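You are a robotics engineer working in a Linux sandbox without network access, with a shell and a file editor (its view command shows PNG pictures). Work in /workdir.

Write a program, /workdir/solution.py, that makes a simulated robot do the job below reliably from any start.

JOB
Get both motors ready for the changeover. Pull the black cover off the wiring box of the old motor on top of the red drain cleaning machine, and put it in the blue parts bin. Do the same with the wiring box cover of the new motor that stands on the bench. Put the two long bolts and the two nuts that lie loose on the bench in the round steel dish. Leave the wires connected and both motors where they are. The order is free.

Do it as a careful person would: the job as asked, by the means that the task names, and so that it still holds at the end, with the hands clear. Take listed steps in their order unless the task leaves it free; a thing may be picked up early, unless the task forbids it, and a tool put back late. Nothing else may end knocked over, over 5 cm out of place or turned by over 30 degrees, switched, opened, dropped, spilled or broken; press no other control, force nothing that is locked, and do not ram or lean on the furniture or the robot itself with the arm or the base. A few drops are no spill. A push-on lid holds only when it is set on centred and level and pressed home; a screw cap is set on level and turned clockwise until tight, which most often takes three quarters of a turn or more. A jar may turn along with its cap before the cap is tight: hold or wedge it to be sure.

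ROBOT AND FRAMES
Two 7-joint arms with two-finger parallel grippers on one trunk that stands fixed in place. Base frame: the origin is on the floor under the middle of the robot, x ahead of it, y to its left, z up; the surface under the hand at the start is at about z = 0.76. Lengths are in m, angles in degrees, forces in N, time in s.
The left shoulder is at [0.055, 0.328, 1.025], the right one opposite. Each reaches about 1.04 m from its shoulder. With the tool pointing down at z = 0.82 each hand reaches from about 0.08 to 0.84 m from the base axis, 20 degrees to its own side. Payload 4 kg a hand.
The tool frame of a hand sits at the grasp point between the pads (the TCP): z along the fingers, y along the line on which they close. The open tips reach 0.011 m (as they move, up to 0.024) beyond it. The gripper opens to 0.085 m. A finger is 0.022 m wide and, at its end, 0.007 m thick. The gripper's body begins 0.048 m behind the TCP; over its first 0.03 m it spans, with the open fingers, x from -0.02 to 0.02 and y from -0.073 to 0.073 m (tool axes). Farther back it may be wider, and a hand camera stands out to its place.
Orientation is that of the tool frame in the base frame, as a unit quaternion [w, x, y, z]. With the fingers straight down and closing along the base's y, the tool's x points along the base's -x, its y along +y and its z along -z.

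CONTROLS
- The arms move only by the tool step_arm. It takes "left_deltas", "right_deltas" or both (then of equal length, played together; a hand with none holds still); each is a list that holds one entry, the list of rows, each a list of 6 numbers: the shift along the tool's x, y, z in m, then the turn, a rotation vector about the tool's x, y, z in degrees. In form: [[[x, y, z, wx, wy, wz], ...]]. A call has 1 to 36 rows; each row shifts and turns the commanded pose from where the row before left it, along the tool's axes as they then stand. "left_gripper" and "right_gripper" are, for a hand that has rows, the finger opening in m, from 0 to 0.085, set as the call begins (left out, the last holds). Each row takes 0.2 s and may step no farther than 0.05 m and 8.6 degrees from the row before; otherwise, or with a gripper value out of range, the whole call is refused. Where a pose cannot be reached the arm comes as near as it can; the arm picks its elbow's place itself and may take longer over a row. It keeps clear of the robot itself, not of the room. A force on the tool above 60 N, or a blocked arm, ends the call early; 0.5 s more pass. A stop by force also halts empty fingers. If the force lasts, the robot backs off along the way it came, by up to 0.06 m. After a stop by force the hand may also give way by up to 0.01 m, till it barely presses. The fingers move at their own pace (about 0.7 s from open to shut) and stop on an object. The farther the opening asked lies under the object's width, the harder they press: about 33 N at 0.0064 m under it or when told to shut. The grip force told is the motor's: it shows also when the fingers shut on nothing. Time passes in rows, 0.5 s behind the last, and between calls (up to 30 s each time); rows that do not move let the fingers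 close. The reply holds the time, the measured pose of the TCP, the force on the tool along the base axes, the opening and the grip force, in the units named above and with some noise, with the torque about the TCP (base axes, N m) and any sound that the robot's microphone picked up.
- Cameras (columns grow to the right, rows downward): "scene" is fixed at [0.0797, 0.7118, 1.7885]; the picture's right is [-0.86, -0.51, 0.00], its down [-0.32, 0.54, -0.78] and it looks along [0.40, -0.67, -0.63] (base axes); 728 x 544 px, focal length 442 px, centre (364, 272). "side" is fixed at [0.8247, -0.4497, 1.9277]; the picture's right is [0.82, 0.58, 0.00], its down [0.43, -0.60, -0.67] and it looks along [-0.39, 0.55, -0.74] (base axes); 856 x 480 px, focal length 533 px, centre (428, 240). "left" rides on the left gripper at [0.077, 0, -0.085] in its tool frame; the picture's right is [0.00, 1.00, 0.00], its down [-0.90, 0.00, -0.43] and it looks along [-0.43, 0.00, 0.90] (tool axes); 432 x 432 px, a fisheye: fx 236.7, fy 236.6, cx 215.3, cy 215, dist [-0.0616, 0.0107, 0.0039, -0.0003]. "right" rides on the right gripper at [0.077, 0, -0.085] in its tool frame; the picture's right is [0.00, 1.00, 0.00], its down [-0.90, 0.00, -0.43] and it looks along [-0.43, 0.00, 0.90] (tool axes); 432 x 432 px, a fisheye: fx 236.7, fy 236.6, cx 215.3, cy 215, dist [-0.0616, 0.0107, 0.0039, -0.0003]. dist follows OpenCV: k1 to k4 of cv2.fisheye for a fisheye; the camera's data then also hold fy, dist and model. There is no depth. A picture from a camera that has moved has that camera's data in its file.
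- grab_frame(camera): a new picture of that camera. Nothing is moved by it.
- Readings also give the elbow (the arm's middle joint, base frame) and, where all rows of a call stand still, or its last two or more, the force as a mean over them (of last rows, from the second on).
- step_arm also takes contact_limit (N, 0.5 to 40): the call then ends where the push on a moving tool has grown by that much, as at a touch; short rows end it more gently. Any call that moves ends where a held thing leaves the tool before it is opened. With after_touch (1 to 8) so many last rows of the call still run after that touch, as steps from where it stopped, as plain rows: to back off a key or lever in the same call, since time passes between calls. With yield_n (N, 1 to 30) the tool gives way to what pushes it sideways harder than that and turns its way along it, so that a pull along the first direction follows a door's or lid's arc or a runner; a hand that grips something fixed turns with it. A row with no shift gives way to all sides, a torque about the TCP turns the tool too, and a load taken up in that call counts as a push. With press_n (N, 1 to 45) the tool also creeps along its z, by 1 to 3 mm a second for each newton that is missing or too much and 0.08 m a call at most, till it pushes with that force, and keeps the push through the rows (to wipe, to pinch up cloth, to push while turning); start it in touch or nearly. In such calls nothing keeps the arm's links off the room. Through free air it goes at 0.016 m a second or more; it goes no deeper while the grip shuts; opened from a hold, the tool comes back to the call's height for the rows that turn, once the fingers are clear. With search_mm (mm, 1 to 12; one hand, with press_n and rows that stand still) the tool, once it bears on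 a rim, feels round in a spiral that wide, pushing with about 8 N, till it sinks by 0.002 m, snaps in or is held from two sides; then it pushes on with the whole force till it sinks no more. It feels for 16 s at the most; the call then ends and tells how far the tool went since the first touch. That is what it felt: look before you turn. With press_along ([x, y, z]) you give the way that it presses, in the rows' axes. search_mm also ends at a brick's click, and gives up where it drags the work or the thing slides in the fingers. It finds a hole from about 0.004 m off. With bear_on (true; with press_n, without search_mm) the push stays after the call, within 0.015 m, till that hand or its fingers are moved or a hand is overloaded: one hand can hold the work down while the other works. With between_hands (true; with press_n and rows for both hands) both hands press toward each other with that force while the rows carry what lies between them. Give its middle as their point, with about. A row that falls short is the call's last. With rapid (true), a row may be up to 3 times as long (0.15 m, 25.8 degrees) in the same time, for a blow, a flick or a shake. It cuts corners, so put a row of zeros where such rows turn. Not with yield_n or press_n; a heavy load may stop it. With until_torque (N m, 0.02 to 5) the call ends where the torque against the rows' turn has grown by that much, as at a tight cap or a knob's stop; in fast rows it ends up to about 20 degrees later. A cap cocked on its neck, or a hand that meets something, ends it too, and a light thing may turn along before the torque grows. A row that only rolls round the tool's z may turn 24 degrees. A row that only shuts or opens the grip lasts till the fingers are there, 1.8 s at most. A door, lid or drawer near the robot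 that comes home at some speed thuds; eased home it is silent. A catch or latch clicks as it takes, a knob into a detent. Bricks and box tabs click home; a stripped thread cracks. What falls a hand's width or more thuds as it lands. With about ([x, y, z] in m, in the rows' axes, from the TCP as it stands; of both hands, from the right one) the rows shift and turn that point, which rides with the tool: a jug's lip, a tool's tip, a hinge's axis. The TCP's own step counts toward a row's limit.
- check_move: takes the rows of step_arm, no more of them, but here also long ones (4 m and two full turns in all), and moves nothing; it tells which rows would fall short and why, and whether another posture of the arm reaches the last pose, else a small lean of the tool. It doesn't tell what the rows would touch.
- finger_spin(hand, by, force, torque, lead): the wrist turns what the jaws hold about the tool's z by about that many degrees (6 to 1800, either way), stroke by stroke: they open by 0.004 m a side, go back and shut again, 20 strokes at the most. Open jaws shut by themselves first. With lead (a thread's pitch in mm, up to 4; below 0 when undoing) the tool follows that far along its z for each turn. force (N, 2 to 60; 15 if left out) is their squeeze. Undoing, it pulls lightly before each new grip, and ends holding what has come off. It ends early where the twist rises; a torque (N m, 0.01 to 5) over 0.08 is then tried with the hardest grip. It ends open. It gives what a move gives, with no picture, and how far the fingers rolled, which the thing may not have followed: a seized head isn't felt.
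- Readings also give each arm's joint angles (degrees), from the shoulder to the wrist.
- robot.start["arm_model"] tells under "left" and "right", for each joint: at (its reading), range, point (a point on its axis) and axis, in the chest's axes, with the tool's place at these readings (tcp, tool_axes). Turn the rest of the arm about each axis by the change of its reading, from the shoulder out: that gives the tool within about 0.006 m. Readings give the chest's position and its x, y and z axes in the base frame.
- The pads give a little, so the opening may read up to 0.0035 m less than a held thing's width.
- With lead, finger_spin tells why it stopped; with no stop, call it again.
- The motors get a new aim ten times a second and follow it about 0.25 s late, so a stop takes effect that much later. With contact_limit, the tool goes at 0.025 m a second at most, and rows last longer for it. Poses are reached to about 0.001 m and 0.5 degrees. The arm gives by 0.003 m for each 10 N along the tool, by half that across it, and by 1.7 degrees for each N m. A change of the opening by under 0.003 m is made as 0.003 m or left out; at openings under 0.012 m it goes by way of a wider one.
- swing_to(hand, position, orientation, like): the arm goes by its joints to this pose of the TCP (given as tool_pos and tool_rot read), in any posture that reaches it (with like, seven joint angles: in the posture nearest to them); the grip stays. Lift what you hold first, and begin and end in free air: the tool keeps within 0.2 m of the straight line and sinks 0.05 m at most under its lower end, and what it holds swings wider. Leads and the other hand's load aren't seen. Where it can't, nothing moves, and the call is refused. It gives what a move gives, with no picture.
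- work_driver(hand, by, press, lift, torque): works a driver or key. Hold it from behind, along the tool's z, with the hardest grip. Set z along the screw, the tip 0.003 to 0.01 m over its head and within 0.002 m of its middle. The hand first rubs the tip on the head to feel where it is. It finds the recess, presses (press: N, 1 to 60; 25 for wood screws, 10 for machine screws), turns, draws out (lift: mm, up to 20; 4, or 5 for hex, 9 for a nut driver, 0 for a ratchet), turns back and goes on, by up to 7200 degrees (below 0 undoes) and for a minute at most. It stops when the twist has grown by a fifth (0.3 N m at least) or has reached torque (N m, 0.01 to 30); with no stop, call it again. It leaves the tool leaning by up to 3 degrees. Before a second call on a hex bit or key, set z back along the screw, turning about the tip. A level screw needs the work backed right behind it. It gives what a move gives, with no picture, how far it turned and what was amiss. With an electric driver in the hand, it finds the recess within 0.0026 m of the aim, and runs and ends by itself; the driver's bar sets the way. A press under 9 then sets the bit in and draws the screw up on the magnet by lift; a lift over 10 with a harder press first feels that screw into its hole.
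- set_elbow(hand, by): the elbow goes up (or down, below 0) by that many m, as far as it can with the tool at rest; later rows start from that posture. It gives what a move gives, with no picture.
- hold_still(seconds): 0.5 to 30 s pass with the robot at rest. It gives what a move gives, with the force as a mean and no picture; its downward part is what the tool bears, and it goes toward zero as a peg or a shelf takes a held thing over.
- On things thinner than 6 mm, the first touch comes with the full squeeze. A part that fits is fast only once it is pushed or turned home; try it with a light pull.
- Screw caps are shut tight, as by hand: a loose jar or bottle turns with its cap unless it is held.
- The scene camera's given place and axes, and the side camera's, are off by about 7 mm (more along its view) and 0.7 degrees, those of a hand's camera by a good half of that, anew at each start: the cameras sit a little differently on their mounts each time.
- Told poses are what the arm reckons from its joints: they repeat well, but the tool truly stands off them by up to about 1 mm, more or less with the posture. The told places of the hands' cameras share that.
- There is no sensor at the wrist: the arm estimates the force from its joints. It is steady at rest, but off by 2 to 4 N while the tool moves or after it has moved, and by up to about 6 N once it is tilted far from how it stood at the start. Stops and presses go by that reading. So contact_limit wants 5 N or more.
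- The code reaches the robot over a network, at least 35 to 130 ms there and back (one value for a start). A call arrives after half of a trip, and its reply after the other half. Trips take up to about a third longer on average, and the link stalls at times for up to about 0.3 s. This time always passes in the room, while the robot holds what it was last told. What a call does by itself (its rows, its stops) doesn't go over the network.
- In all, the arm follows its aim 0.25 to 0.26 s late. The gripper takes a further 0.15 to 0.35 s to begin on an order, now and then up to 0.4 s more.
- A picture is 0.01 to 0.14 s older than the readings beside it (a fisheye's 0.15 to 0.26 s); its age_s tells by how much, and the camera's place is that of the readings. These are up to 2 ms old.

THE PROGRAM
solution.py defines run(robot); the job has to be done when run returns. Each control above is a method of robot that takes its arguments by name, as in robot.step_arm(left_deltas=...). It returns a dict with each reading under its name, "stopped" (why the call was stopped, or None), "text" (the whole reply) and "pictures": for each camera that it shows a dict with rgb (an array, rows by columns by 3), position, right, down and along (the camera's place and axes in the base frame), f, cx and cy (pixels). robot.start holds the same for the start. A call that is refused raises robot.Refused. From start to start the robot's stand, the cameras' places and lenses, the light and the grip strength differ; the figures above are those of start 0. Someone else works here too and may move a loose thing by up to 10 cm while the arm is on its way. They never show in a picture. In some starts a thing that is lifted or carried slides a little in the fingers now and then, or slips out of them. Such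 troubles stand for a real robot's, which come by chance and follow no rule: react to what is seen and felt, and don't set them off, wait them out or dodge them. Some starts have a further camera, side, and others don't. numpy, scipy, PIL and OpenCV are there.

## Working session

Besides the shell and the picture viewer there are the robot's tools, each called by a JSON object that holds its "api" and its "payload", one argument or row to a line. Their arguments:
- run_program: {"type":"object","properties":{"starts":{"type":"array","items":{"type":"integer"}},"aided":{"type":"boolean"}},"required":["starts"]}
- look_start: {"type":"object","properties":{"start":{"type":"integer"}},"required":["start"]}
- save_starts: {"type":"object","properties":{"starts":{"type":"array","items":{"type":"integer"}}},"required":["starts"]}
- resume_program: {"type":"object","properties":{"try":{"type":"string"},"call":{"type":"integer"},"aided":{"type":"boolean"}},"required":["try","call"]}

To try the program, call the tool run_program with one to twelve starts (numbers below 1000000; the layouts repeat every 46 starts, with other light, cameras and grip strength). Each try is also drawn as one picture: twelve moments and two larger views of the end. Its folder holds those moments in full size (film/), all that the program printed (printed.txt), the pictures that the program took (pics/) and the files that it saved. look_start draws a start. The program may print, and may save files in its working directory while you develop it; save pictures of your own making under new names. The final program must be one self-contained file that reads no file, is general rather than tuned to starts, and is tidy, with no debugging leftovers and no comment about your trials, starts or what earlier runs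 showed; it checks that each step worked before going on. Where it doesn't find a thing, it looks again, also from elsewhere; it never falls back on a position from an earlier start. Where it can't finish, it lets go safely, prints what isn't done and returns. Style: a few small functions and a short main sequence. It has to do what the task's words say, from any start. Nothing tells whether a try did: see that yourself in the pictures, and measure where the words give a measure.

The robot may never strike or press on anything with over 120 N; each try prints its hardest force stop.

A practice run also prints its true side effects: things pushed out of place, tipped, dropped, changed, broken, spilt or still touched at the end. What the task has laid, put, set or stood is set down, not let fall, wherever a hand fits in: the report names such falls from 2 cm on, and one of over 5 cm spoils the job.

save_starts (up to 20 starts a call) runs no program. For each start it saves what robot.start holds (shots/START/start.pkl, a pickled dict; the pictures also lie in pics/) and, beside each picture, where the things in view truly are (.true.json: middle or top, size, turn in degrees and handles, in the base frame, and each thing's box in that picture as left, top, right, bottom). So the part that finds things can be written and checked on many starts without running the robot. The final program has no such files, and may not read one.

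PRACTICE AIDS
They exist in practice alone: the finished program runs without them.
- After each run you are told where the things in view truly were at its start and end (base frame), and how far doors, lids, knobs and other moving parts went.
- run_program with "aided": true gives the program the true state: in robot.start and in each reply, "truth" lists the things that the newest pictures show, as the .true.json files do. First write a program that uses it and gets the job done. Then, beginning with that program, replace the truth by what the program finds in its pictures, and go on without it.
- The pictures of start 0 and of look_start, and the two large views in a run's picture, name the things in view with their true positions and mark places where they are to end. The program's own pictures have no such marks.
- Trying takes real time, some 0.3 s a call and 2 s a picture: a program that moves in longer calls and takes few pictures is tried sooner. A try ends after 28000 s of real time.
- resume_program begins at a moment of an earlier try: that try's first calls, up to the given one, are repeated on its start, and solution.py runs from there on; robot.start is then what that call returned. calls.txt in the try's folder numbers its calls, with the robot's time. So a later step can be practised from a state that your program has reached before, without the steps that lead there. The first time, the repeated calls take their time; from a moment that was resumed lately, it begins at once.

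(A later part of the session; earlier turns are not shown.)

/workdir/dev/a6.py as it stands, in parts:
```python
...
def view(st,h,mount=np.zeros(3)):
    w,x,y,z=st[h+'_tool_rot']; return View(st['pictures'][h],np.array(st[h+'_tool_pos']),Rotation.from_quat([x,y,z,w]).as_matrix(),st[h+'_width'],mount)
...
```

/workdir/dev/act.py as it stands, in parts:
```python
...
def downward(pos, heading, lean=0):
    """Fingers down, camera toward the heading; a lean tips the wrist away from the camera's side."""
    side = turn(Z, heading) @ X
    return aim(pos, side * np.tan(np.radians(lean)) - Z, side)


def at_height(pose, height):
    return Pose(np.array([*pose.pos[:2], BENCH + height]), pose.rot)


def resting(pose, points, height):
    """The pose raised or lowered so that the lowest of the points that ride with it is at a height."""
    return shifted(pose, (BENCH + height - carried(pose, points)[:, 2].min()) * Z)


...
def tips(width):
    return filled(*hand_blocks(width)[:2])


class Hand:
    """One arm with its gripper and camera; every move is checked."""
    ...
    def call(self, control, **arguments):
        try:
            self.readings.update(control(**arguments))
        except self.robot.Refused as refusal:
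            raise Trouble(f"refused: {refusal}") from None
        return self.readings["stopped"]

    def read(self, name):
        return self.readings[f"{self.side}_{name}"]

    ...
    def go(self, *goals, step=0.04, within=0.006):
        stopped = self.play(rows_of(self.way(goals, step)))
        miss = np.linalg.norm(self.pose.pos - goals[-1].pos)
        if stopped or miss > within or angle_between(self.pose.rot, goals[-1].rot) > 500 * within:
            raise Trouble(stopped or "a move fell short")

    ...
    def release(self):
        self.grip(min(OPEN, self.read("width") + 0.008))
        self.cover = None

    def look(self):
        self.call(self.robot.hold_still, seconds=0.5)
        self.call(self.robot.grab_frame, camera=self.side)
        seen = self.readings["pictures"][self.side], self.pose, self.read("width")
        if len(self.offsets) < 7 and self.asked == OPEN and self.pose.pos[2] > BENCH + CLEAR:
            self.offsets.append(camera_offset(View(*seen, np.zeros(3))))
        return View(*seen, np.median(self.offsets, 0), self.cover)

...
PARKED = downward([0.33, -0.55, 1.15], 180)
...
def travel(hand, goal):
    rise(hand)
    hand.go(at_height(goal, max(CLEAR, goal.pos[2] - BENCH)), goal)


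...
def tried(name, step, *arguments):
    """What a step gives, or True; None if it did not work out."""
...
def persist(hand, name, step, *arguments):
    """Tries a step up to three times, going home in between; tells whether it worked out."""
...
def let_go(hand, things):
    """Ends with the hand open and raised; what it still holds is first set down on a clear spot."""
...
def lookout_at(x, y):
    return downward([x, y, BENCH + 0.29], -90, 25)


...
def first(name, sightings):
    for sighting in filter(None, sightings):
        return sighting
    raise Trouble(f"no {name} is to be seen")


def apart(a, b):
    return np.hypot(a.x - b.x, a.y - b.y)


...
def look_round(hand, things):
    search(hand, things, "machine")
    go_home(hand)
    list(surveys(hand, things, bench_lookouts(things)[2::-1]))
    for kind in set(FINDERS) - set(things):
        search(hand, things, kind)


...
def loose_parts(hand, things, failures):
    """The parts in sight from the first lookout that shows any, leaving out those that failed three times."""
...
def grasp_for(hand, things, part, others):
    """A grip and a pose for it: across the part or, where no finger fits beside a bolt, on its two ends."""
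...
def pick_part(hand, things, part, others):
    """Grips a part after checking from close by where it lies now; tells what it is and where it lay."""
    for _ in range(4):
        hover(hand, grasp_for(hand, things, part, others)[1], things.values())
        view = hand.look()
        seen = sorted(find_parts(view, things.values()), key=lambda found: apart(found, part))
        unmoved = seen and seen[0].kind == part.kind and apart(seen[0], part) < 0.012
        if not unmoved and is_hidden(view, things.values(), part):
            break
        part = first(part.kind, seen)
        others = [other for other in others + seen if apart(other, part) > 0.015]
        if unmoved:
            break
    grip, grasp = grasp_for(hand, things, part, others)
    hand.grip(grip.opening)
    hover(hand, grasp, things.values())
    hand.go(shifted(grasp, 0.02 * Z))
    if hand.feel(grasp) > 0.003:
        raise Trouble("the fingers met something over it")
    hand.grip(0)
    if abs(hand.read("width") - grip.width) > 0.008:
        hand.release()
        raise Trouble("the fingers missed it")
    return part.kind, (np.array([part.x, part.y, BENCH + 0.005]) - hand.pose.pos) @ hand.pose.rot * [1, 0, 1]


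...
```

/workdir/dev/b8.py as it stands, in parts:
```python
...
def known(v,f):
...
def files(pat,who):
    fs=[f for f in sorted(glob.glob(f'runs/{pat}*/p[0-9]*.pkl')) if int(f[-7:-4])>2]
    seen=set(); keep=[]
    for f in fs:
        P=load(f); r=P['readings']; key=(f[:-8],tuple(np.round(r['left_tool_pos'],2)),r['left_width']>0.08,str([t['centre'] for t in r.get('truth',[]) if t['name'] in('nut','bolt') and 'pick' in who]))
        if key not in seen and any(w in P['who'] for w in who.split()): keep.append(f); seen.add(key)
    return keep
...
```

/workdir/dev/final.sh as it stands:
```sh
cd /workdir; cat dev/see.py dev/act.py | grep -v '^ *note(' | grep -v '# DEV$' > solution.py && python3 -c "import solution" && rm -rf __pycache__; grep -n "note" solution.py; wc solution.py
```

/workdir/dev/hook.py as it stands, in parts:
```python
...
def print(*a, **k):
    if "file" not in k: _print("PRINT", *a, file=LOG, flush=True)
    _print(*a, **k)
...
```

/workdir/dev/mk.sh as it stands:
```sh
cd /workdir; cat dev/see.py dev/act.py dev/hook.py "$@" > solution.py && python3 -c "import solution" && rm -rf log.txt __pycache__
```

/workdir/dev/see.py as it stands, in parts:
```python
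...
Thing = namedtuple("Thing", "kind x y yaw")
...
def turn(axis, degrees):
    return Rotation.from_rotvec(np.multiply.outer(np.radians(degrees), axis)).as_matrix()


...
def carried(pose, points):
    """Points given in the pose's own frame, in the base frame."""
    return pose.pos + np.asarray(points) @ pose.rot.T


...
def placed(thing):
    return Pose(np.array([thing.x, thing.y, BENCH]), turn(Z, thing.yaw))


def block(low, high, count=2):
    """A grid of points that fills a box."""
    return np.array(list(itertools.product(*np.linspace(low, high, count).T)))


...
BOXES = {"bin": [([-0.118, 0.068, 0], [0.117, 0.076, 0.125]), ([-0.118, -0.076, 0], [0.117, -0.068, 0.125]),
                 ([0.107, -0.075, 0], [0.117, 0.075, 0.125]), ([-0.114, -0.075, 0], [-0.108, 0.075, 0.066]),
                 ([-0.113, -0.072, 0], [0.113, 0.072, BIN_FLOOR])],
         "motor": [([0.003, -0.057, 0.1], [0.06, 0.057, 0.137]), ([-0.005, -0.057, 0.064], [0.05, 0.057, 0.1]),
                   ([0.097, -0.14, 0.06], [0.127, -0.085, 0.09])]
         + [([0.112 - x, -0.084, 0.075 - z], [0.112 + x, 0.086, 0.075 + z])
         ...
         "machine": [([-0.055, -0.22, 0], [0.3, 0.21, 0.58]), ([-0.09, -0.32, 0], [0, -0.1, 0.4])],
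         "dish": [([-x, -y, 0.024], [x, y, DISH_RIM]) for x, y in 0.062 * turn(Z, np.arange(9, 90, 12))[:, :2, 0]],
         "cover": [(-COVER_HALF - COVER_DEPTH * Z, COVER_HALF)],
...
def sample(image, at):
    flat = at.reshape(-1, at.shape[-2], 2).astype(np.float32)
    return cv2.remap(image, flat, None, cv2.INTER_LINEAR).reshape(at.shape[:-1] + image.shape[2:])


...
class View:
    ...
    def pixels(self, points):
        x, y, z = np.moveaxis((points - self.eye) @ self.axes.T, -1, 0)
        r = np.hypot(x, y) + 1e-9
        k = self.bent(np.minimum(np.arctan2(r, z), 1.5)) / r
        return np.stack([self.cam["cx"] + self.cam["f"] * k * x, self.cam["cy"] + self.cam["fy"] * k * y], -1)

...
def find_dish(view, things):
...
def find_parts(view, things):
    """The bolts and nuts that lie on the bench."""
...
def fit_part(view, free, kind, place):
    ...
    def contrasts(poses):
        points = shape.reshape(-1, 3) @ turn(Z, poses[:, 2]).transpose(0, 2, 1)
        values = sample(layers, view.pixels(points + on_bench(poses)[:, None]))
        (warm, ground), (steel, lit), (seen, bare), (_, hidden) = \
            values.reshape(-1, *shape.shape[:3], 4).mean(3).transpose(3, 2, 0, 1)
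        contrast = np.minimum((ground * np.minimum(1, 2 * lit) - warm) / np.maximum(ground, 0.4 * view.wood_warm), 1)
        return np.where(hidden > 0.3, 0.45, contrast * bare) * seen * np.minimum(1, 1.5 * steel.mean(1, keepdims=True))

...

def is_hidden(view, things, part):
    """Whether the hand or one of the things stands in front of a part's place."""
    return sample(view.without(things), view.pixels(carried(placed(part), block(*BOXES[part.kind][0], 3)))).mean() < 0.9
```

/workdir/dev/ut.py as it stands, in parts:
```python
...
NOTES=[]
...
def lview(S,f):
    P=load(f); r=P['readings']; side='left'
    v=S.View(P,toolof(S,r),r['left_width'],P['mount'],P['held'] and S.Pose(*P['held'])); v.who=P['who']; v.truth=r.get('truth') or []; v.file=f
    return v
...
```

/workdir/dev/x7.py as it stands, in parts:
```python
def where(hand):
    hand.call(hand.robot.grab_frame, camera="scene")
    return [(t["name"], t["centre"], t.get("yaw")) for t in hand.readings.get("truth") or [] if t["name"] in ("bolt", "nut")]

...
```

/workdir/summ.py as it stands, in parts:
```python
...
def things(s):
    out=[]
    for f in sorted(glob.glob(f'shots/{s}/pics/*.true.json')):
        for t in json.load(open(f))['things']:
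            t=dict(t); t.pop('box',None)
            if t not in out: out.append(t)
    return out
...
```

View /workdir/v/a.png

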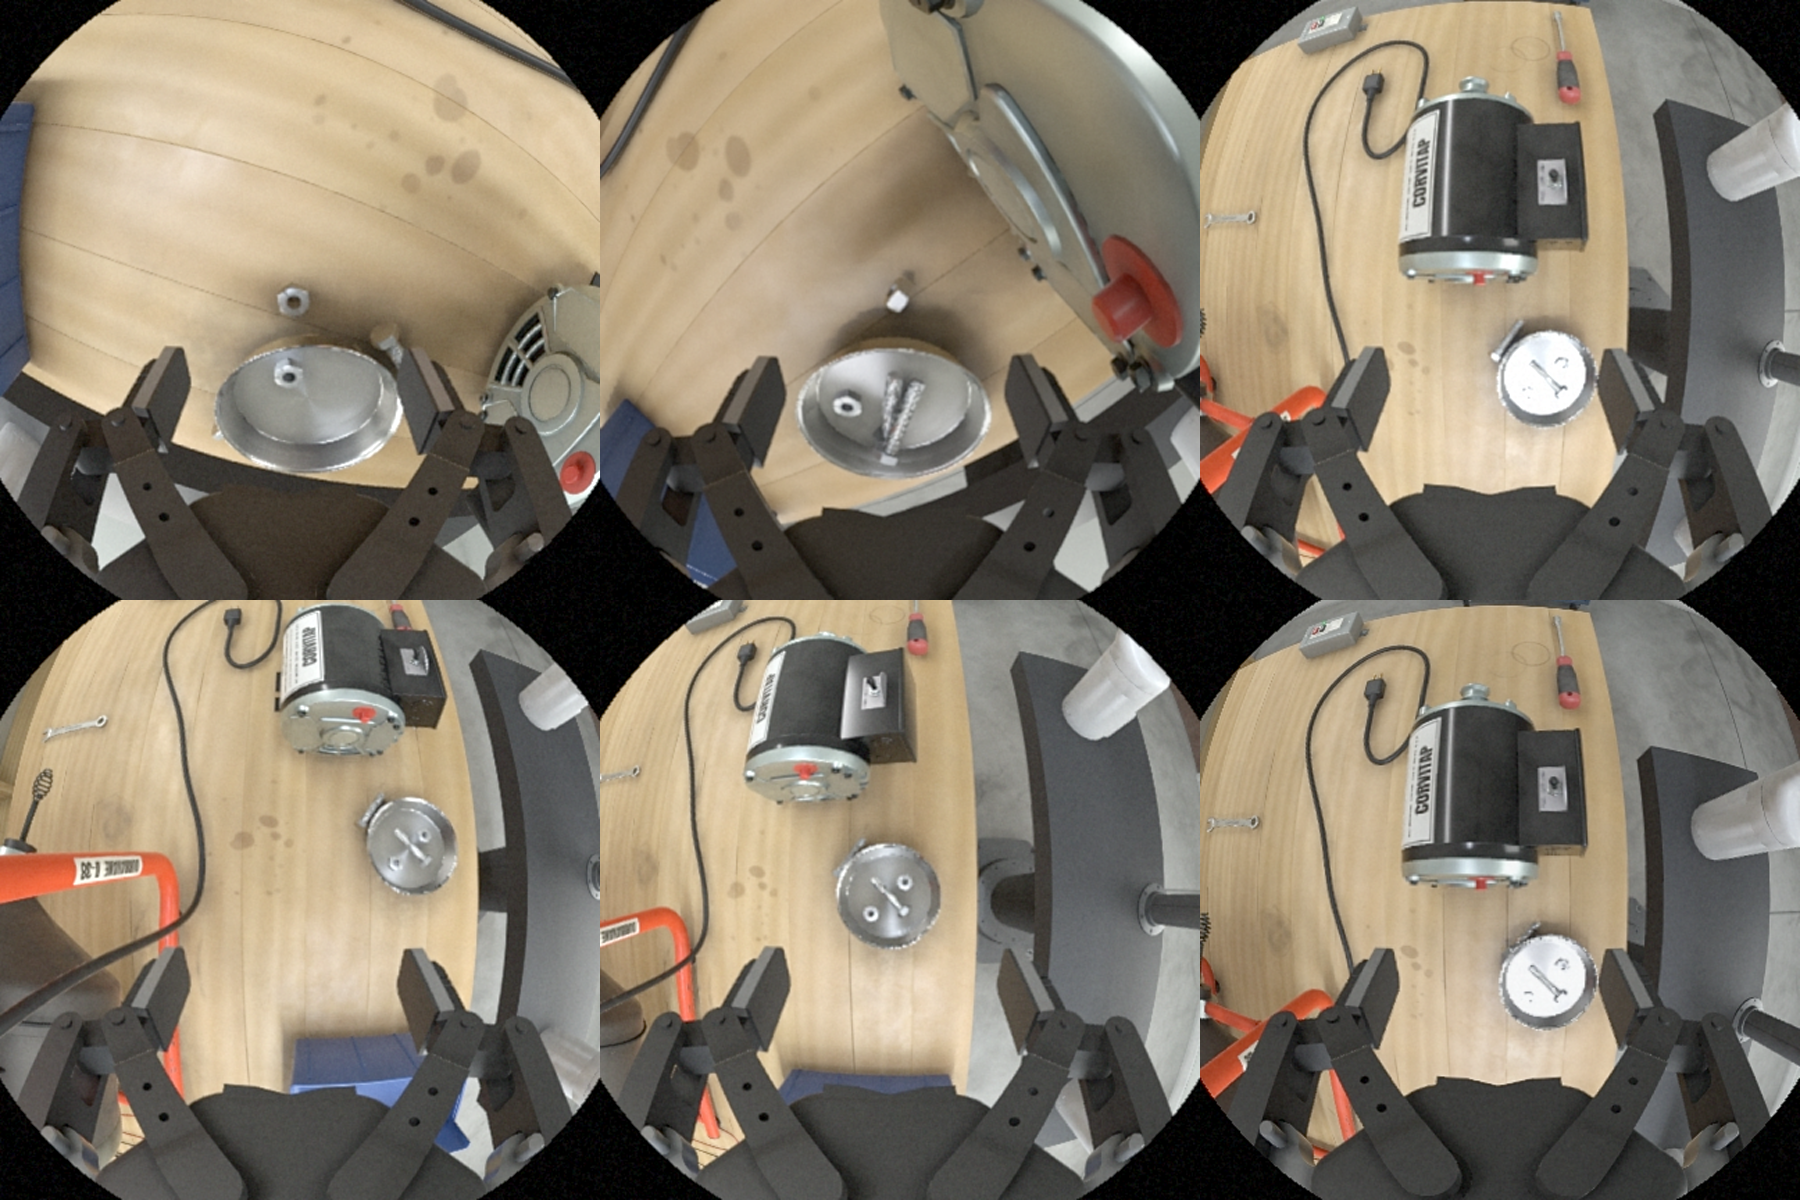

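```bash
cd /workdir; python3 - <<'E'
s=open('dev/act.py').read()
a=s.index('        view = hand.look()\n        seen = sorted(find_parts(view'); b=s.index('    grip, grasp = grasp_for(hand, things, part, others)')
s=s[:a]+'''        view, before = hand.look(), part
        seen = sorted(find_parts(view, things.values()), key=lambda found: apart(found, before))
        alike = [found for found in seen if found.kind == part.kind and apart(found, part) < 0.04]
        part = first(part.kind, alike or (seen if is_bare(view, part) else [part]))
        others = [other for other in others + seen if apart(other, part) > 0.025]
        if apart(before, part) < 0.012:
            break
'''+s[b:]
open('dev/act.py','w').write(s)
s=open('dev/see.py').read()
s=s[:s.index('def is_hidden')]+'''def is_bare(view, part):
    """Whether nothing but wood is to be seen at a part's place."""
    return sample(view.wood, view.pixels(carried(placed(part), 0.7 * block(*BOXES[part.kind][0], 5)))).mean() > 0.8
'''
open('dev/see.py','w').write(s)
E
cat > dev/g3.py <<'E'
# parts finder on logs, with things as the program would have them (refit in view, else truth)
from b8 import *
def Kof(v,f):
    K=known(v,f); st=int(f.split('start')[1].split('/')[0])
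    if 'motor' not in K:
        K['motor']=S.Thing('motor',K['machine'].x-0.37,0,0); 
        dx,dy={0:(0,0),1:(.05,.1),2:(.1,.05),3:(.05,0),4:(.05,.05)}[st%5]; K['motor']=S.Thing('motor',0.318+dx,-0.325+dy,0)
    dx,dy={0:(0,0),1:(.05,.1),2:(.1,.05),3:(.05,0),4:(.05,.05)}[st%5]
    K.setdefault('bin',S.Thing('bin',0.37+dx,0.2+dy,0)); K.setdefault('dish',S.Thing('dish',0.34+dx,-0.12+dy,0))
    if 'pick_part' not in v.who:
        for k in ('dish',):
            t=S.find_dish(v,K.values())
            if t: K[k]=t
    else: K['dish']=K['dish']._replace(x=K['dish'].x+0.003,y=K['dish'].y-0.002)
    return K
def one(f):
    v=lview(S,f); K=Kof(v,f); NOTES.clear()
    r=S.find_parts(v,K.values()); out=[]
    T=[t for t in v.truth if t['name'] in('nut','bolt') and t['centre'][2]<0.7725]
    for t in T:
        c=np.array(t['centre']); m=[p for p in r if p.kind==t['name'] and np.hypot(*(c[:2]-p[1:3]))<0.012]
        near=np.hypot(*(c[:2]-K['dish'][1:3]))
        tag=t['name']+(' near' if 'pick_part' in v.who else ' far')+(' flare' if near<0.0675 else ' dish' if near<0.085 else '')
        bare=S.sample(v.wood, v.pixels(S.carried(S.placed(S.Thing(t['name'],*c[:2],t['yaw'])), 0.7*S.block(*S.BOXES[t['name']][0], 5)))).mean()
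        if m:
            p=m[0]; r.remove(p); R=S.turn(S.Z,t['yaw'])[:2,:2]; e=1000*(np.array(p[1:3])-c[:2])@R
            out.append((tag,f,[*e,(p.yaw-t['yaw']+90)%180-90 if p.kind=='bolt' else 0,bare]))
        else: out.append(('MISS '+tag,f,[bare]))
    for p in r: out.append(('FALSE',f,p.kind,np.round(p[1:],3),'dish',round(S.apart(p,K['dish']),3),'true',round(min([np.hypot(*(np.array(t['centre'][:2])-p[1:3])) for t in T],default=9),3),[n[2] for n in NOTES if n[1][0]==p.x][0]))
    return out
if __name__=='__main__':
    R=sum(Pool(2).map(one,[f for f in files(sys.argv[1],'loose pick_part') if '031_start27' not in f]),[])
    for k in sorted({r[0] for r in R}-{'FALSE'}):
        E=np.array([r[2] for r in R if r[0]==k]); print(k,len(E),*(('std',E.std(0).round(1),'absmax',np.abs(E).max(0).round(2)) if k[0]!='M' else ()))
    L=[r for r in R if r[0]=='FALSE']; print('FALSE',len(L))
    for r in L[::max(1,len(L)//30)]: print('  ',r[1][5:-4],*r[2:])
E
time python3 dev/g3.py '0[23][123567]' 2>&1 | cut -c1-200
```

```text
multiprocessing.pool.RemoteTraceback: 
"""
Traceback (most recent call last):
  File "/workdir/dev/g3.py", line 29, in one
    for p in r: out.append(('FALSE',f,p.kind,np.round(p[1:],3),'dish',round(S.apart(p,K['dish']),3),'true',round(min([np.hypot(*(np.array(t['centre'][:2])-p[1:3])) for t in T],default=9),3),[n[2] for 
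                                                                            ^^^^^^^
AttributeError: module 'see' has no attribute 'apart'
"""

The above exception was the direct cause of the following exception:

Traceback (most recent call last):
  File "/workdir/dev/g3.py", line 32, in <module>
    R=sum(Pool(2).map(one,[f for f in files(sys.argv[1],'loose pick_part') if '031_start27' not in f]),[])
          ~~~~~~~~~~~^^^^^^^^^^^^^^^^^^^^^^^^^^^^^^^^^^^^^^^^^^^^^^^^^^^^^^^^^^^^^^^^^^^^^^^^^^^^^^^^^
AttributeError: module 'see' has no attribute 'apart'
real	0m40.653s
user	1m11.737s
sys	0m1.954s
```

```bash
cd /workdir; sed -i "s/round(S.apart(p,K\['dish'\]),3)/round(np.hypot(p.x-K['dish'].x,p.y-K['dish'].y),3)/" dev/g3.py; time python3 dev/g3.py '0[23][123567]' 2>&1 | cut -c1-200
```

```text
MISS bolt far dish 4
MISS bolt far flare 47
MISS bolt near 79
MISS bolt near dish 21
MISS bolt near flare 28
MISS nut far dish 11
MISS nut near 17
MISS nut near dish 26
bolt far 157 std [1.5 1.3 1.2 0. ] absmax [4.8  5.72 6.23 0.54]
bolt far dish 37 std [3.6 1.9 2.5 0.1] absmax [6.97 5.09 7.14 0.45]
bolt far flare 1 std [0. 0. 0. 0.] absmax [2.28 6.51 0.44 0.04]
bolt near 78 std [2.  0.7 2.3 0.1] absmax [ 7.25  2.27 13.12  0.55]
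bolt near dish 4 std [1.2 1.1 1.6 0. ] absmax [1.65 2.87 7.48 0.53]
nut far 88 std [1.1 1.4 0.  0.1] absmax [3.35 3.86 0.   0.3 ]
nut far dish 36 std [1.4 1.4 0.  0.1] absmax [3.44 4.79 0.   0.46]
nut near 71 std [0.8 0.9 0.  0.1] absmax [2.26 2.67 0.   0.3 ]
nut near dish 10 std [0.7 1.  0.  0. ] absmax [1.52 2.16 0.   0.3 ]
FALSE 3
   023_start16/p009 nut [  0.376   0.139 -33.462] dish 0.162 true 0.02 [0.49 0.76 0.55 0.49 0.52 0.78 0.66 0.49]
   023_start20/p006 nut [  0.408   0.057 151.609] dish 0.19 true 0.027 [1.   1.   0.62 0.56 0.62 1.   0.87 0.57]
   031_start15/p029 nut [ 0.358 -0.187 12.504] dish 0.069 true 0.02 [0.81 0.58 0.55 0.7  0.58 0.45 0.45 0.45]
real	0m48.040s
user	1m28.985s
sys	0m2.282s
```

```bash
cd /workdir; cp dev/see.py dev/see_v6.py; python3 - <<'E'
s=open('dev/see.py').read()
s=s.replace('''(warm, ground), (steel, lit), (seen, bare), (_, hidden) = \\''','''(warm, ground), (steel, lit), seen, hidden = \\''')
s=s.replace('''return np.where(hidden > 0.3, 0.45, contrast * bare) * seen * np.minimum(1, 1.5 * steel.mean(1, keepdims=True))''',
'''return np.where(hidden.max(0) > 0.3, 0.42, contrast * seen.prod(0)) * np.minimum(1, 1.5 * steel.mean(1, keepdims=True))''')
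open('dev/see.py','w').write(s)
E
time python3 dev/g3.py '0[23][123567]' 2>&1 | cut -c1-200
```

```text
MISS bolt far dish 3
MISS bolt far flare 42
MISS bolt near 79
MISS bolt near dish 18
MISS bolt near flare 26
MISS nut far dish 37
MISS nut near 17
MISS nut near dish 20
bolt far 157 std [1.5 1.3 1.1 0. ] absmax [4.8  5.71 5.95 0.54]
bolt far dish 38 std [3.5 2.  2.4 0.1] absmax [7.12 5.13 7.55 0.45]
bolt far flare 6 std [2.  0.6 1.4 0. ] absmax [2.92 4.22 2.6  0.11]
bolt near 78 std [2.1 0.7 2.2 0.1] absmax [ 7.25  2.65 10.05  0.55]
bolt near dish 7 std [1.2 1.4 1.6 0.1] absmax [2.18 3.05 7.24 0.53]
bolt near flare 2 std [0.  0.4 0.6 0. ] absmax [4.16 1.65 4.06 0.43]
nut far 88 std [1.1 1.4 0.  0.1] absmax [3.35 3.86 0.   0.3 ]
nut far dish 10 std [1.4 1.  0.  0.1] absmax [3.22 1.94 0.   0.46]
nut near 71 std [0.8 0.9 0.  0.1] absmax [2.26 2.67 0.   0.3 ]
nut near dish 16 std [0.9 1.5 0.  0.1] absmax [2.19 2.57 0.   0.3 ]
FALSE 44
   023_start16/p009 nut [  0.376   0.139 -33.462] dish 0.162 true 0.02 [0.49 0.76 0.55 0.49 0.52 0.78 0.66 0.49]
   023_start20/p006 nut [  0.408   0.057 151.609] dish 0.19 true 0.027 [1.   1.   0.62 0.56 0.62 1.   0.87 0.57]
   031_start15/p009 bolt [  0.364  -0.065 -71.431] dish 0.059 true 0.019 [0.95 0.92 0.42 0.42 0.42 0.42 0.42 0.42 1.   0.42]
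   031_start15/p011 bolt [ 0.349 -0.064 63.475] dish 0.056 true 0.019 [0.42 0.42 0.42 0.42 0.42 0.42 0.9  0.93 0.42 1.  ]
   031_start15/p013 bolt [  0.362  -0.065 103.41 ] dish 0.058 true 0.019 [0.42 0.42 0.42 0.42 0.42 0.42 0.92 0.92 0.42 1.  ]
   031_start15/p013 bolt [   0.395   -0.114 -137.004] dish 0.054 true 0.019 [0.95 0.63 0.42 0.42 0.42 0.42 0.42 0.42 0.99 0.42]
   031_start15/p014 nut [  0.296  -0.058 -68.376] dish 0.079 true 0.022 [0.42 0.42 0.42 0.42 0.99 0.97 0.42 0.42]
   031_start15/p016 bolt [  0.394  -0.096 -17.884] dish 0.058 true 0.019 [0.42 0.42 0.42 0.42 0.42 0.42 0.75 1.   0.42 1.  ]
   031_start15/p016 bolt [ 0.355 -0.068 67.317] dish 0.055 true 0.021 [0.42 0.42 0.42 0.42 0.42 0.42 1.   0.74 0.42 1.  ]
   031_start15/p018 bolt [ 0.344 -0.06  44.018] dish 0.059 true 0.019 [0.42 0.42 0.42 0.42 0.42 0.42 0.88 0.88 0.42 0.98]
   031_start15/p019 nut [  0.301  -0.057 -37.344] dish 0.078 true 0.025 [0.42 0.42 0.42 0.77 1.   0.96 0.42 0.42]
   031_start15/p021 nut [  0.297  -0.058 113.359] dish 0.079 true 0.022 [1.   0.96 0.42 0.42 0.42 0.42 0.42 0.42]
   031_start15/p023 nut [  0.301  -0.057 142.623] dish 0.078 true 0.026 [1.   0.87 0.42 0.42 0.42 0.42 0.42 0.76]
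   031_start15/p032 bolt [ 0.358 -0.067 92.669] dish 0.056 true 0.02 [0.42 0.42 0.42 0.42 0.42 0.42 1.   1.   0.42 1.  ]
   031_start15/p033 bolt [ 0.353 -0.066 74.502] dish 0.057 true 0.02 [0.42 0.42 0.42 0.42 0.42 0.42 0.88 0.91 0.42 0.89]
   031_start15/p034 bolt [  0.362  -0.065 -75.521] dish 0.059 true 0.018 [0.8  0.81 0.42 0.42 0.42 0.42 0.42 0.42 0.98 0.42]
   031_start26/p009 bolt [   0.436    0.018 -184.811] dish 0.059 true 0.021 [0.95 0.73 0.42 0.42 0.42 0.42 0.42 0.42 0.95 0.42]
   031_start26/p011 bolt [  0.435   0.018 176.67 ] dish 0.058 true 0.021 [0.95 0.79 0.42 0.42 0.42 0.42 0.42 0.42 0.98 0.42]
   031_start26/p013 bolt [0.436 0.015 4.358] dish 0.056 true 0.02 [0.42 0.42 0.42 0.42 0.42 0.42 0.76 0.97 0.42 0.97]
   031_start26/p013 bolt [  0.393   0.03  100.451] dish 0.051 true 0.02 [0.42 0.42 0.42 0.42 0.42 0.42 0.94 0.92 0.42 1.  ]
   031_start26/p016 bolt [   0.381    0.032 -111.19 ] dish 0.054 true 0.019 [1.   0.9  0.42 0.42 0.42 0.42 0.42 0.42 1.   0.42]
   031_start26/p023 nut [  0.335   0.027 -26.446] dish 0.076 true 0.023 [0.42 0.42 0.42 0.42 1.   1.   0.42 0.42]
   031_start26/p025 bolt [  0.4     0.032 117.141] dish 0.053 true 0.021 [0.42 0.42 0.42 0.42 0.42 0.42 0.9  0.79 0.42 0.92]
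   031_start26/p026 bolt [ 0.39   0.031 89.94 ] dish 0.052 true 0.019 [0.42 0.42 0.42 0.42 0.42 0.42 1.   1.   0.42 0.97]
   031_start26/p026 nut [   0.333    0.023 -114.455] dish 0.075 true 0.019 [0.42 0.93 0.9  0.91 0.62 0.42 0.42 0.42]
   031_start26/p027 nut [  0.332   0.031 -24.99 ] dish 0.081 true 0.025 [0.42 0.42 0.42 0.98 1.   0.45 0.42 0.42]
   031_start26/p046 bolt [  0.394   0.03  104.115] dish 0.051 true 0.021 [0.42 0.42 0.42 0.42 0.42 0.42 0.84 0.77 0.42 0.96]
   032_start15/p009 bolt [  0.362  -0.067 -71.179] dish 0.057 true 0.019 [0.81 0.84 0.42 0.42 0.42 0.42 0.42 0.42 0.98 0.42]
   032_start15/p011 bolt [ 0.342 -0.061 44.532] dish 0.058 true 0.019 [0.42 0.42 0.42 0.42 0.42 0.42 0.78 0.91 0.42 1.  ]
   032_start15/p013 bolt [   0.393   -0.11  -150.584] dish 0.053 true 0.019 [0.94 0.66 0.42 0.42 0.42 0.42 0.42 0.42 0.99 0.42]
   032_start15/p013 bolt [ 0.36  -0.069 99.847] dish 0.054 true 0.02 [0.42 0.42 0.42 0.42 0.42 0.42 0.86 0.83 0.42 0.99]
   032_start15/p014 nut [ 0.299 -0.058 11.676] dish 0.078 true 0.024 [0.42 0.42 0.42 0.42 1.   0.95 1.   0.42]
   032_start15/p016 bolt [   0.393   -0.111 -149.09 ] dish 0.053 true 0.019 [0.95 0.67 0.42 0.42 0.42 0.42 0.42 0.42 0.97 0.42]
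   032_start15/p020 nut [ 0.301 -0.057  4.017] dish 0.078 true 0.026 [0.42 0.42 0.42 0.42 1.   1.   0.72 0.42]
   032_start26/p011 bolt [ 0.434  0.016 -0.286] dish 0.056 true 0.021 [0.42 0.42 0.42 0.42 0.42 0.42 0.79 0.95 0.42 0.98]
   032_start26/p012 nut [  0.425  -0.079 -14.401] dish 0.066 true 0.018 [0.81 0.83 0.95 0.42 0.42 0.42 0.42 0.99]
   032_start26/p013 bolt [   0.434    0.017 -183.17 ] dish 0.057 true 0.021 [0.93 0.7  0.42 0.42 0.42 0.42 0.42 0.42 0.94 0.42]
   032_start26/p013 bolt [  0.4     0.037 -59.633] dish 0.058 true 0.02 [0.85 0.96 0.42 0.42 0.42 0.42 0.42 0.42 1.   0.42]
   032_start26/p014 nut [  0.332   0.03  111.083] dish 0.08 true 0.024 [0.75 0.42 0.42 0.42 0.42 0.42 0.96 1.  ]
   032_start27/p009 bolt [ 0.455 -0.022 77.086] dish 0.051 true 0.02 [0.42 0.42 0.42 0.42 0.42 0.42 0.82 0.85 0.42 1.  ]
   032_start27/p011 bolt [ 0.457 -0.021 78.191] dish 0.052 true 0.019 [0.42 0.42 0.42 0.42 0.42 0.42 0.93 0.87 0.42 0.99]
   032_start27/p013 bolt [ 0.455 -0.022 77.996] dish 0.052 true 0.02 [0.42 0.42 0.42 0.42 0.42 0.42 0.81 0.84 0.42 0.99]
   032_start27/p014 nut [   0.506   -0.031 -206.771] dish 0.076 true 0.023 [0.42 0.42 0.92 0.84 0.97 0.42 0.42 0.42]
   032_start27/p024 bolt [   0.483   -0.104 -229.546] dish 0.051 true 0.023 [0.95 0.97 0.42 0.42 0.42 0.42 0.42 0.42 0.99 0.42]
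real	0m47.896s
user	1m29.059s
sys	0m3.043s
```

```bash
cd /workdir; cp dev/see_v6.py dev/see.py; sed -i 's/"dish": \[(\[-x, -y, 0.024\]/"dish": [([-x, -y, 0.031]/' dev/see.py; time python3 dev/g3.py '0[23][123567]' 2>&1 | cut -c1-200
```

```text
MISS bolt far dish 4
MISS bolt far flare 47
MISS bolt near 79
MISS bolt near dish 21
MISS bolt near flare 26
MISS nut far dish 11
MISS nut near 17
MISS nut near dish 28
bolt far 157 std [1.5 1.3 1.1 0. ] absmax [4.8  5.85 5.74 0.54]
bolt far dish 37 std [3.5 2.  2.2 0.1] absmax [6.41 4.57 7.14 0.45]
bolt far flare 1 std [0. 0. 0. 0.] absmax [2.2  6.45 0.52 0.04]
bolt near 78 std [2.  0.7 2.3 0.1] absmax [ 7.25  2.27 13.12  0.55]
bolt near dish 4 std [1.3 1.1 1.7 0. ] absmax [2.   2.91 7.48 0.53]
bolt near flare 2 std [0.1 0.1 0.  0. ] absmax [3.99 1.2  4.36 0.43]
nut far 88 std [1.1 1.4 0.  0.1] absmax [3.35 3.86 0.   0.3 ]
nut far dish 36 std [1.4 1.3 0.  0.1] absmax [3.48 3.32 0.   0.46]
nut near 71 std [0.8 0.9 0.  0.1] absmax [2.26 2.67 0.   0.3 ]
nut near dish 8 std [0.7 0.6 0.  0. ] absmax [1.13 0.95 0.   0.3 ]
FALSE 4
   023_start16/p009 nut [  0.376   0.139 -33.462] dish 0.162 true 0.02 [0.49 0.76 0.55 0.49 0.52 0.78 0.66 0.49]
   023_start20/p006 nut [  0.408   0.057 151.609] dish 0.19 true 0.027 [1.   1.   0.62 0.56 0.62 1.   0.87 0.57]
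   031_start15/p029 nut [  0.358  -0.187 -75.085] dish 0.069 true 0.02 [0.53 0.7  0.63 0.45 0.45 0.45 0.79 0.57]
   032_start26/p025 nut [  0.425  -0.084 -59.86 ] dish 0.068 true 0.022 [0.46 0.66 0.46 0.45 0.45 0.44 0.91 0.58]
real	0m43.680s
user	1m20.696s
sys	0m1.881s
```

```bash
cd /workdir; cp dev/see_v6.py dev/see.py; cat > dev/x8.py <<'E'
def where(hand):
    hand.call(hand.robot.grab_frame, camera="left")
    return [(t["name"], t["centre"], t.get("yaw")) for t in hand.readings.get("truth") or [] if t["name"] in ("bolt", "nut")]

def misplace(hand, things, rng, a):
    d = things["dish"]
    parts = [p for p in loose_parts(hand, things, []) if apart(p, d) > 0.1]
    if not parts: return
    k, middle = pick_part(hand, things, parts[0], parts[1:])
    r = rng.uniform(0.059, 0.066)
    goal = resting(downward([d.x + r * np.cos(np.radians(a)), d.y + r * np.sin(np.radians(a)), 0], rng.uniform(-60, 10)), tips(0.018), 0.05)
    hand.go(at_height(hand.pose, 0.1), at_height(goal, 0.1), goal); hand.release(); let_go(hand, things)
    print("DROPPED", k, np.round(goal.pos, 3))

def run(robot):
    tried("right arm", Hand(robot, "right").go, PARKED)
    hand, things = Hand(robot, "left"), {}
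    look_round(hand, things)
    rng = np.random.default_rng(int(abs(robot.start["pictures"]["left"]["rgb"].sum())))
    counts = {"bolt": 0, "nut": 0}
    for a in rng.permutation([0, 45, 95, 140]):
        tried("misplace", misplace, hand, things, rng, a + rng.uniform(-8, 8))
        let_go(hand, things)
    d = things["dish"]; travel(hand, lookout_at(d.x + 0.05, d.y + 0.2))
    print([(n, c, y, round(float(np.hypot(c[0] - d.x, c[1] - d.y)), 3)) for n, c, y in where(hand)])
    persist(hand, "parts", stow_parts, things, counts); print(counts)
E
sh dev/mk.sh dev/x8.py
```

```text
(no output)
```

{"api": "run_program", "payload": {
  "starts": [15,26,27],
  "aided": true
}}

```text
start 15: the program ran to its end; ended at 324 s after 202 calls; force stops 0; side effects: nut tipped; picture: runs/033_start15/film.png
truly, at the start (base frame, m): bolt bin top [0.37, 0.2, 0.764], turned -90.0 degrees; bolt middle [0.33, 0.02, 0.769], turned -90.0 degrees; steel parts dish middle [0.34, -0.12, 0.777], turned -90.0 degrees; bolt middle [0.41, 0.03, 0.769], turned -90.0 degrees; nut middle [0.48, -0.01, 0.764], turned -90.0 degrees; nut middle [0.47, -0.1, 0.764], turned -90.0 degrees; new motor direction switch middle [0.354, -0.32, 0.909], turned to -0.0 degrees (shut -24.0, open 24.0); new motor reset button middle [0.416, -0.236, 0.885], slid to -0.0 (shut 0.0, open 0.003); new motor box cover middle [0.318, -0.325, 0.862], turned -90.0 degrees; new motor middle [0.412, -0.329, 0.838], turned -90.0 degrees; new motor pulley middle [0.43, -0.459, 0.835], turned to 0.0 degrees (shut 0.0, open 360.0); bolt bin middle [0.37, 0.2, 0.822], turned -90.0 degrees; machine cord middle [0.617, -0.299, 0.846]; old motor hose barb middle [0.7, 0.161, 1.211], turned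 to -0.0 degrees (shut 0.0, open 3.0); old motor box cover middle [0.686, 0.107, 1.261], turned -96.0 degrees; front motor bolt middle [0.723, 0.102, 1.157], turned -96.0 degrees
truly, at the end (base frame, m): bolt bin top [0.37, 0.2, 0.764], turned -90.0 degrees; bolt middle [0.361, -0.131, 0.78], turned 44.0 degrees; steel parts dish middle [0.34, -0.12, 0.777], turned -90.0 degrees; bolt middle [0.331, -0.099, 0.78], turned 44.0 degrees; nut middle [0.361, -0.099, 0.775], turned 166.0 degrees; nut middle [0.321, -0.138, 0.775], turned -137.0 degrees; bolt bin middle [0.37, 0.2, 0.822], turned -90.0 degrees; new motor direction switch middle [0.354, -0.32, 0.909], turned to -0.0 degrees (shut -24.0, open 24.0); new motor pulley middle [0.43, -0.459, 0.835], turned to 0.0 degrees (shut 0.0, open 360.0); new motor box cover middle [0.318, -0.325, 0.862], turned -90.0 degrees; nut driver middle [0.3, -0.61, 0.775], turned -90.0 degrees; new motor middle [0.412, -0.329, 0.838], turned -90.0 degrees; old motor hose barb middle [0.7, 0.161, 1.211], turned to -0.0 degrees (shut 0.0, open 3.0); front motor bolt middle [0.723, 0.102, 1.157], turned -96.0 degrees; old motor box cover middle [0.686, 0.107, 1.261], turned -96.0 degrees; new motor reset button middle [0.416, -0.236, 0.885], slid to -0.0 (shut 0.0, open 0.003)
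truly, parts that move: new motor direction switch turns from -24 (shut) to 24 (open) degrees: -0 at the start, -0 to -0 on the way, -0 at the end; new motor reset button slides from 0 (shut) to 3 (open) mm: -0 at the start, -0 to -0 on the way, -0 at the end; new motor pulley turns from 0 (shut) to 360 (open) degrees: 0 at the start, 0 to 0 on the way, 0 at the end; old motor hose barb turns from 0 (shut) to 3 (open) degrees: -0 at the start, -0 to -0 on the way, -0 at the end; old motor direction switch turns from -24 (shut) to 24 (open) degrees: 0 at the start, 0 to 0 on the way, 0 at the end; old motor reset button slides from 0 (shut) to 3 (open) mm: -0 at the start, -0 to -0 on the way, -0 at the end; pliers handle turns from 0 (shut) to 28 (open) degrees: 0 at the start, 0 to 0 on the way, 0 at the end; folding handle turns from 0 (shut) to 180 (open) degrees: -0 at the start, -0 to -0 on the way, -0 at the end
DROPPED nut [ 0.402 -0.125  0.834]
DROPPED nut [ 0.343 -0.057  0.834]
DROPPED nut [ 0.287 -0.084  0.834]
DROPPED nut [ 0.379 -0.074  0.834]
[('bolt', [0.33, 0.02, 0.769], -90.0, 0.14), ('bolt', [0.41, 0.03, 0.769], -90.0, 0.165), ('nut', [0.387, -0.063, 0.764], -12.0, 0.073), ('nut', [0.424, -0.147, 0.764], 173.0, 0.088)]
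{'bolt': 2, 'nut': 2}

start 26: the program ran to its end; ended at 231 s after 156 calls; force stops 0; side effects: nut tipped; parts dish was pushed out of place; bolt was let fall 4 cm into its place; picture: runs/033_start26/film.png
truly, at the start (base frame, m): bolt bin top [0.42, 0.3, 0.764], turned -90.0 degrees; bolt middle [0.38, 0.12, 0.769], turned -90.0 degrees; steel parts dish middle [0.39, -0.02, 0.777], turned -90.0 degrees; bolt middle [0.46, 0.13, 0.769], turned -90.0 degrees; nut middle [0.53, 0.09, 0.764], turned -90.0 degrees; nut middle [0.52, 0.0, 0.764], turned -90.0 degrees; new motor direction switch middle [0.404, -0.22, 0.909], turned to -0.0 degrees (shut -24.0, open 24.0); new motor box cover middle [0.368, -0.225, 0.862], turned -90.0 degrees; new motor pulley middle [0.48, -0.359, 0.835], turned to 0.0 degrees (shut 0.0, open 360.0); new motor reset button middle [0.466, -0.136, 0.885], slid to -0.0 (shut 0.0, open 0.003); new motor middle [0.462, -0.229, 0.838], turned -90.0 degrees; bolt bin middle [0.42, 0.3, 0.822], turned -90.0 degrees; nut driver middle [0.35, -0.51, 0.775], turned -90.0 degrees; old motor box cover middle [0.736, 0.207, 1.261], turned -96.0 degrees; front motor bolt middle [0.773, 0.202, 1.157], turned -96.0 degrees; machine cord middle [0.667, -0.199, 0.846]
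truly, at the end (base frame, m): bolt bin top [0.42, 0.3, 0.764], turned -90.0 degrees; bolt middle [0.363, 0.038, 0.778], turned -40.0 degrees; steel parts dish middle [0.382, 0.035, 0.777], turned -75.0 degrees; bolt middle [0.407, 0.048, 0.778], turned -39.0 degrees; nut middle [0.351, 0.027, 0.775], turned -99.0 degrees; nut middle [0.403, 0.014, 0.775], turned -65.0 degrees; bolt bin middle [0.42, 0.3, 0.822], turned -90.0 degrees; nut driver middle [0.35, -0.51, 0.775], turned -90.0 degrees; new motor pulley middle [0.48, -0.359, 0.835], turned to 0.0 degrees (shut 0.0, open 360.0); new motor direction switch middle [0.404, -0.22, 0.909], turned to -0.0 degrees (shut -24.0, open 24.0); old motor box cover middle [0.736, 0.207, 1.261], turned -96.0 degrees; new motor box cover middle [0.368, -0.225, 0.862], turned -90.0 degrees; cord gland middle [0.753, 0.145, 1.245], turned -53.0 degrees; new motor reset button middle [0.466, -0.136, 0.885], slid to -0.0 (shut 0.0, open 0.003); air hose end middle [0.63, 0.511, 0.765], turned 103.0 degrees
truly, parts that move: new motor direction switch turns from -24 (shut) to 24 (open) degrees: -0 at the start, -0 to -0 on the way, -0 at the end; new motor pulley turns from 0 (shut) to 360 (open) degrees: 0 at the start, 0 to 0 on the way, 0 at the end; new motor reset button slides from 0 (shut) to 3 (open) mm: -0 at the start, -0 to -0 on the way, -0 at the end; old motor direction switch turns from -24 (shut) to 24 (open) degrees: 0 at the start, 0 to 0 on the way, 0 at the end; motor plate turns from 0 (shut) to 0 (open) degrees: -0 at the start, -0 to -0 on the way, -0 at the end; guard clip bar turns from 0 (shut) to 0 (open) degrees: -0 at the start, -0 to -0 on the way, -0 at the end; pliers handle turns from 0 (shut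) to 28 (open) degrees: 0 at the start, 0 to 0 on the way, 0 at the end; folding handle turns from 0 (shut) to 180 (open) degrees: -0 at the start, -0 to -0 on the way, -0 at the end
DROPPED nut [ 0.456 -0.014  0.834]
DROPPED nut [0.429 0.03  0.834]
DROPPED bolt [0.345 0.021 0.834]
DROPPED bolt [0.38  0.041 0.834]
[('bolt', [0.363, 0.038, 0.778], -40.0, 0.021), ('bolt', [0.404, 0.046, 0.778], -45.0, 0.023), ('nut', [0.461, 0.013, 0.768], -67.0, 0.08), ('nut', [0.459, -0.016, 0.764], -101.0, 0.091)]
{'bolt': 0, 'nut': 2}

start 27: the program ran to its end; ended at 248 s after 168 calls; force stops 0; side effects: bolt tipped; nut tipped; picture: runs/033_start27/film.png
truly, at the start (base frame, m): bolt bin top [0.47, 0.25, 0.764], turned -90.0 degrees; bolt middle [0.43, 0.07, 0.769], turned -90.0 degrees; steel parts dish middle [0.44, -0.07, 0.777], turned -90.0 degrees; bolt middle [0.51, 0.08, 0.769], turned -90.0 degrees; nut middle [0.58, 0.04, 0.764], turned -90.0 degrees; nut middle [0.57, -0.05, 0.764], turned -90.0 degrees; new motor direction switch middle [0.454, -0.27, 0.909], turned to -0.0 degrees (shut -24.0, open 24.0); new motor box cover middle [0.418, -0.275, 0.862], turned -90.0 degrees; new motor reset button middle [0.516, -0.186, 0.885], slid to -0.0 (shut 0.0, open 0.003); new motor middle [0.512, -0.279, 0.838], turned -90.0 degrees; new motor pulley middle [0.53, -0.409, 0.835], turned to 0.0 degrees (shut 0.0, open 360.0); bolt bin middle [0.47, 0.25, 0.822], turned -90.0 degrees; nut driver middle [0.4, -0.56, 0.775], turned -90.0 degrees
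truly, at the end (base frame, m): bolt bin top [0.47, 0.25, 0.764], turned -90.0 degrees; bolt middle [0.411, -0.047, 0.79], turned -29.0 degrees; steel parts dish middle [0.44, -0.07, 0.777], turned -90.0 degrees; bolt middle [0.513, -0.073, 0.785], turned -39.0 degrees; nut middle [0.417, -0.094, 0.779], turned -135.0 degrees; nut middle [0.47, -0.071, 0.775], turned 98.0 degrees; bolt bin middle [0.47, 0.25, 0.822], turned -90.0 degrees; nut driver middle [0.4, -0.56, 0.775], turned -90.0 degrees; new motor direction switch middle [0.454, -0.27, 0.909], turned to -0.0 degrees (shut -24.0, open 24.0); new motor pulley middle [0.53, -0.409, 0.835], turned to 0.0 degrees (shut 0.0, open 360.0); new motor box cover middle [0.418, -0.275, 0.862], turned -90.0 degrees; front motor bolt middle [0.823, 0.152, 1.157], turned -96.0 degrees; old motor box cover middle [0.786, 0.157, 1.261], turned -96.0 degrees; cord gland middle [0.803, 0.095, 1.245], turned -53.0 degrees; new motor reset button middle [0.516, -0.186, 0.885], slid to -0.0 (shut 0.0, open 0.003)
truly, parts that move: new motor direction switch turns from -24 (shut) to 24 (open) degrees: -0 at the start, -0 to -0 on the way, -0 at the end; new motor reset button slides from 0 (shut) to 3 (open) mm: -0 at the start, -0 to -0 on the way, -0 at the end; new motor pulley turns from 0 (shut) to 360 (open) degrees: 0 at the start, 0 to 0 on the way, 0 at the end; old motor direction switch turns from -24 (shut) to 24 (open) degrees: 0 at the start, 0 to 0 on the way, 0 at the end; pliers handle turns from 0 (shut) to 28 (open) degrees: 0 at the start, 0 to 0 on the way, 0 at the end; folding handle turns from 0 (shut) to 180 (open) degrees: -0 at the start, -0 to -0 on the way, -0 at the end; guard clip bar turns from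 0 (shut) to 0 (open) degrees: -0 at the start, -0 to -0 on the way, -0 at the end; cable drum turns from 0 (shut) to 360 (open) degrees: -0 at the start, -0 to -0 on the way, -0 at the end
DROPPED nut [ 0.49  -0.031  0.834]
DROPPED nut [ 0.44  -0.008  0.834]
DROPPED bolt [ 0.397 -0.035  0.834]
DROPPED bolt [ 0.505 -0.069  0.834]
[('bolt', [0.411, -0.047, 0.79], -29.0, 0.041), ('bolt', [0.514, -0.072, 0.785], -31.0, 0.07), ('nut', [0.412, 0.005, 0.768], 140.0, 0.083), ('nut', [0.522, -0.037, 0.764], 104.0, 0.085)]
{'bolt': 0, 'nut': 2}
```

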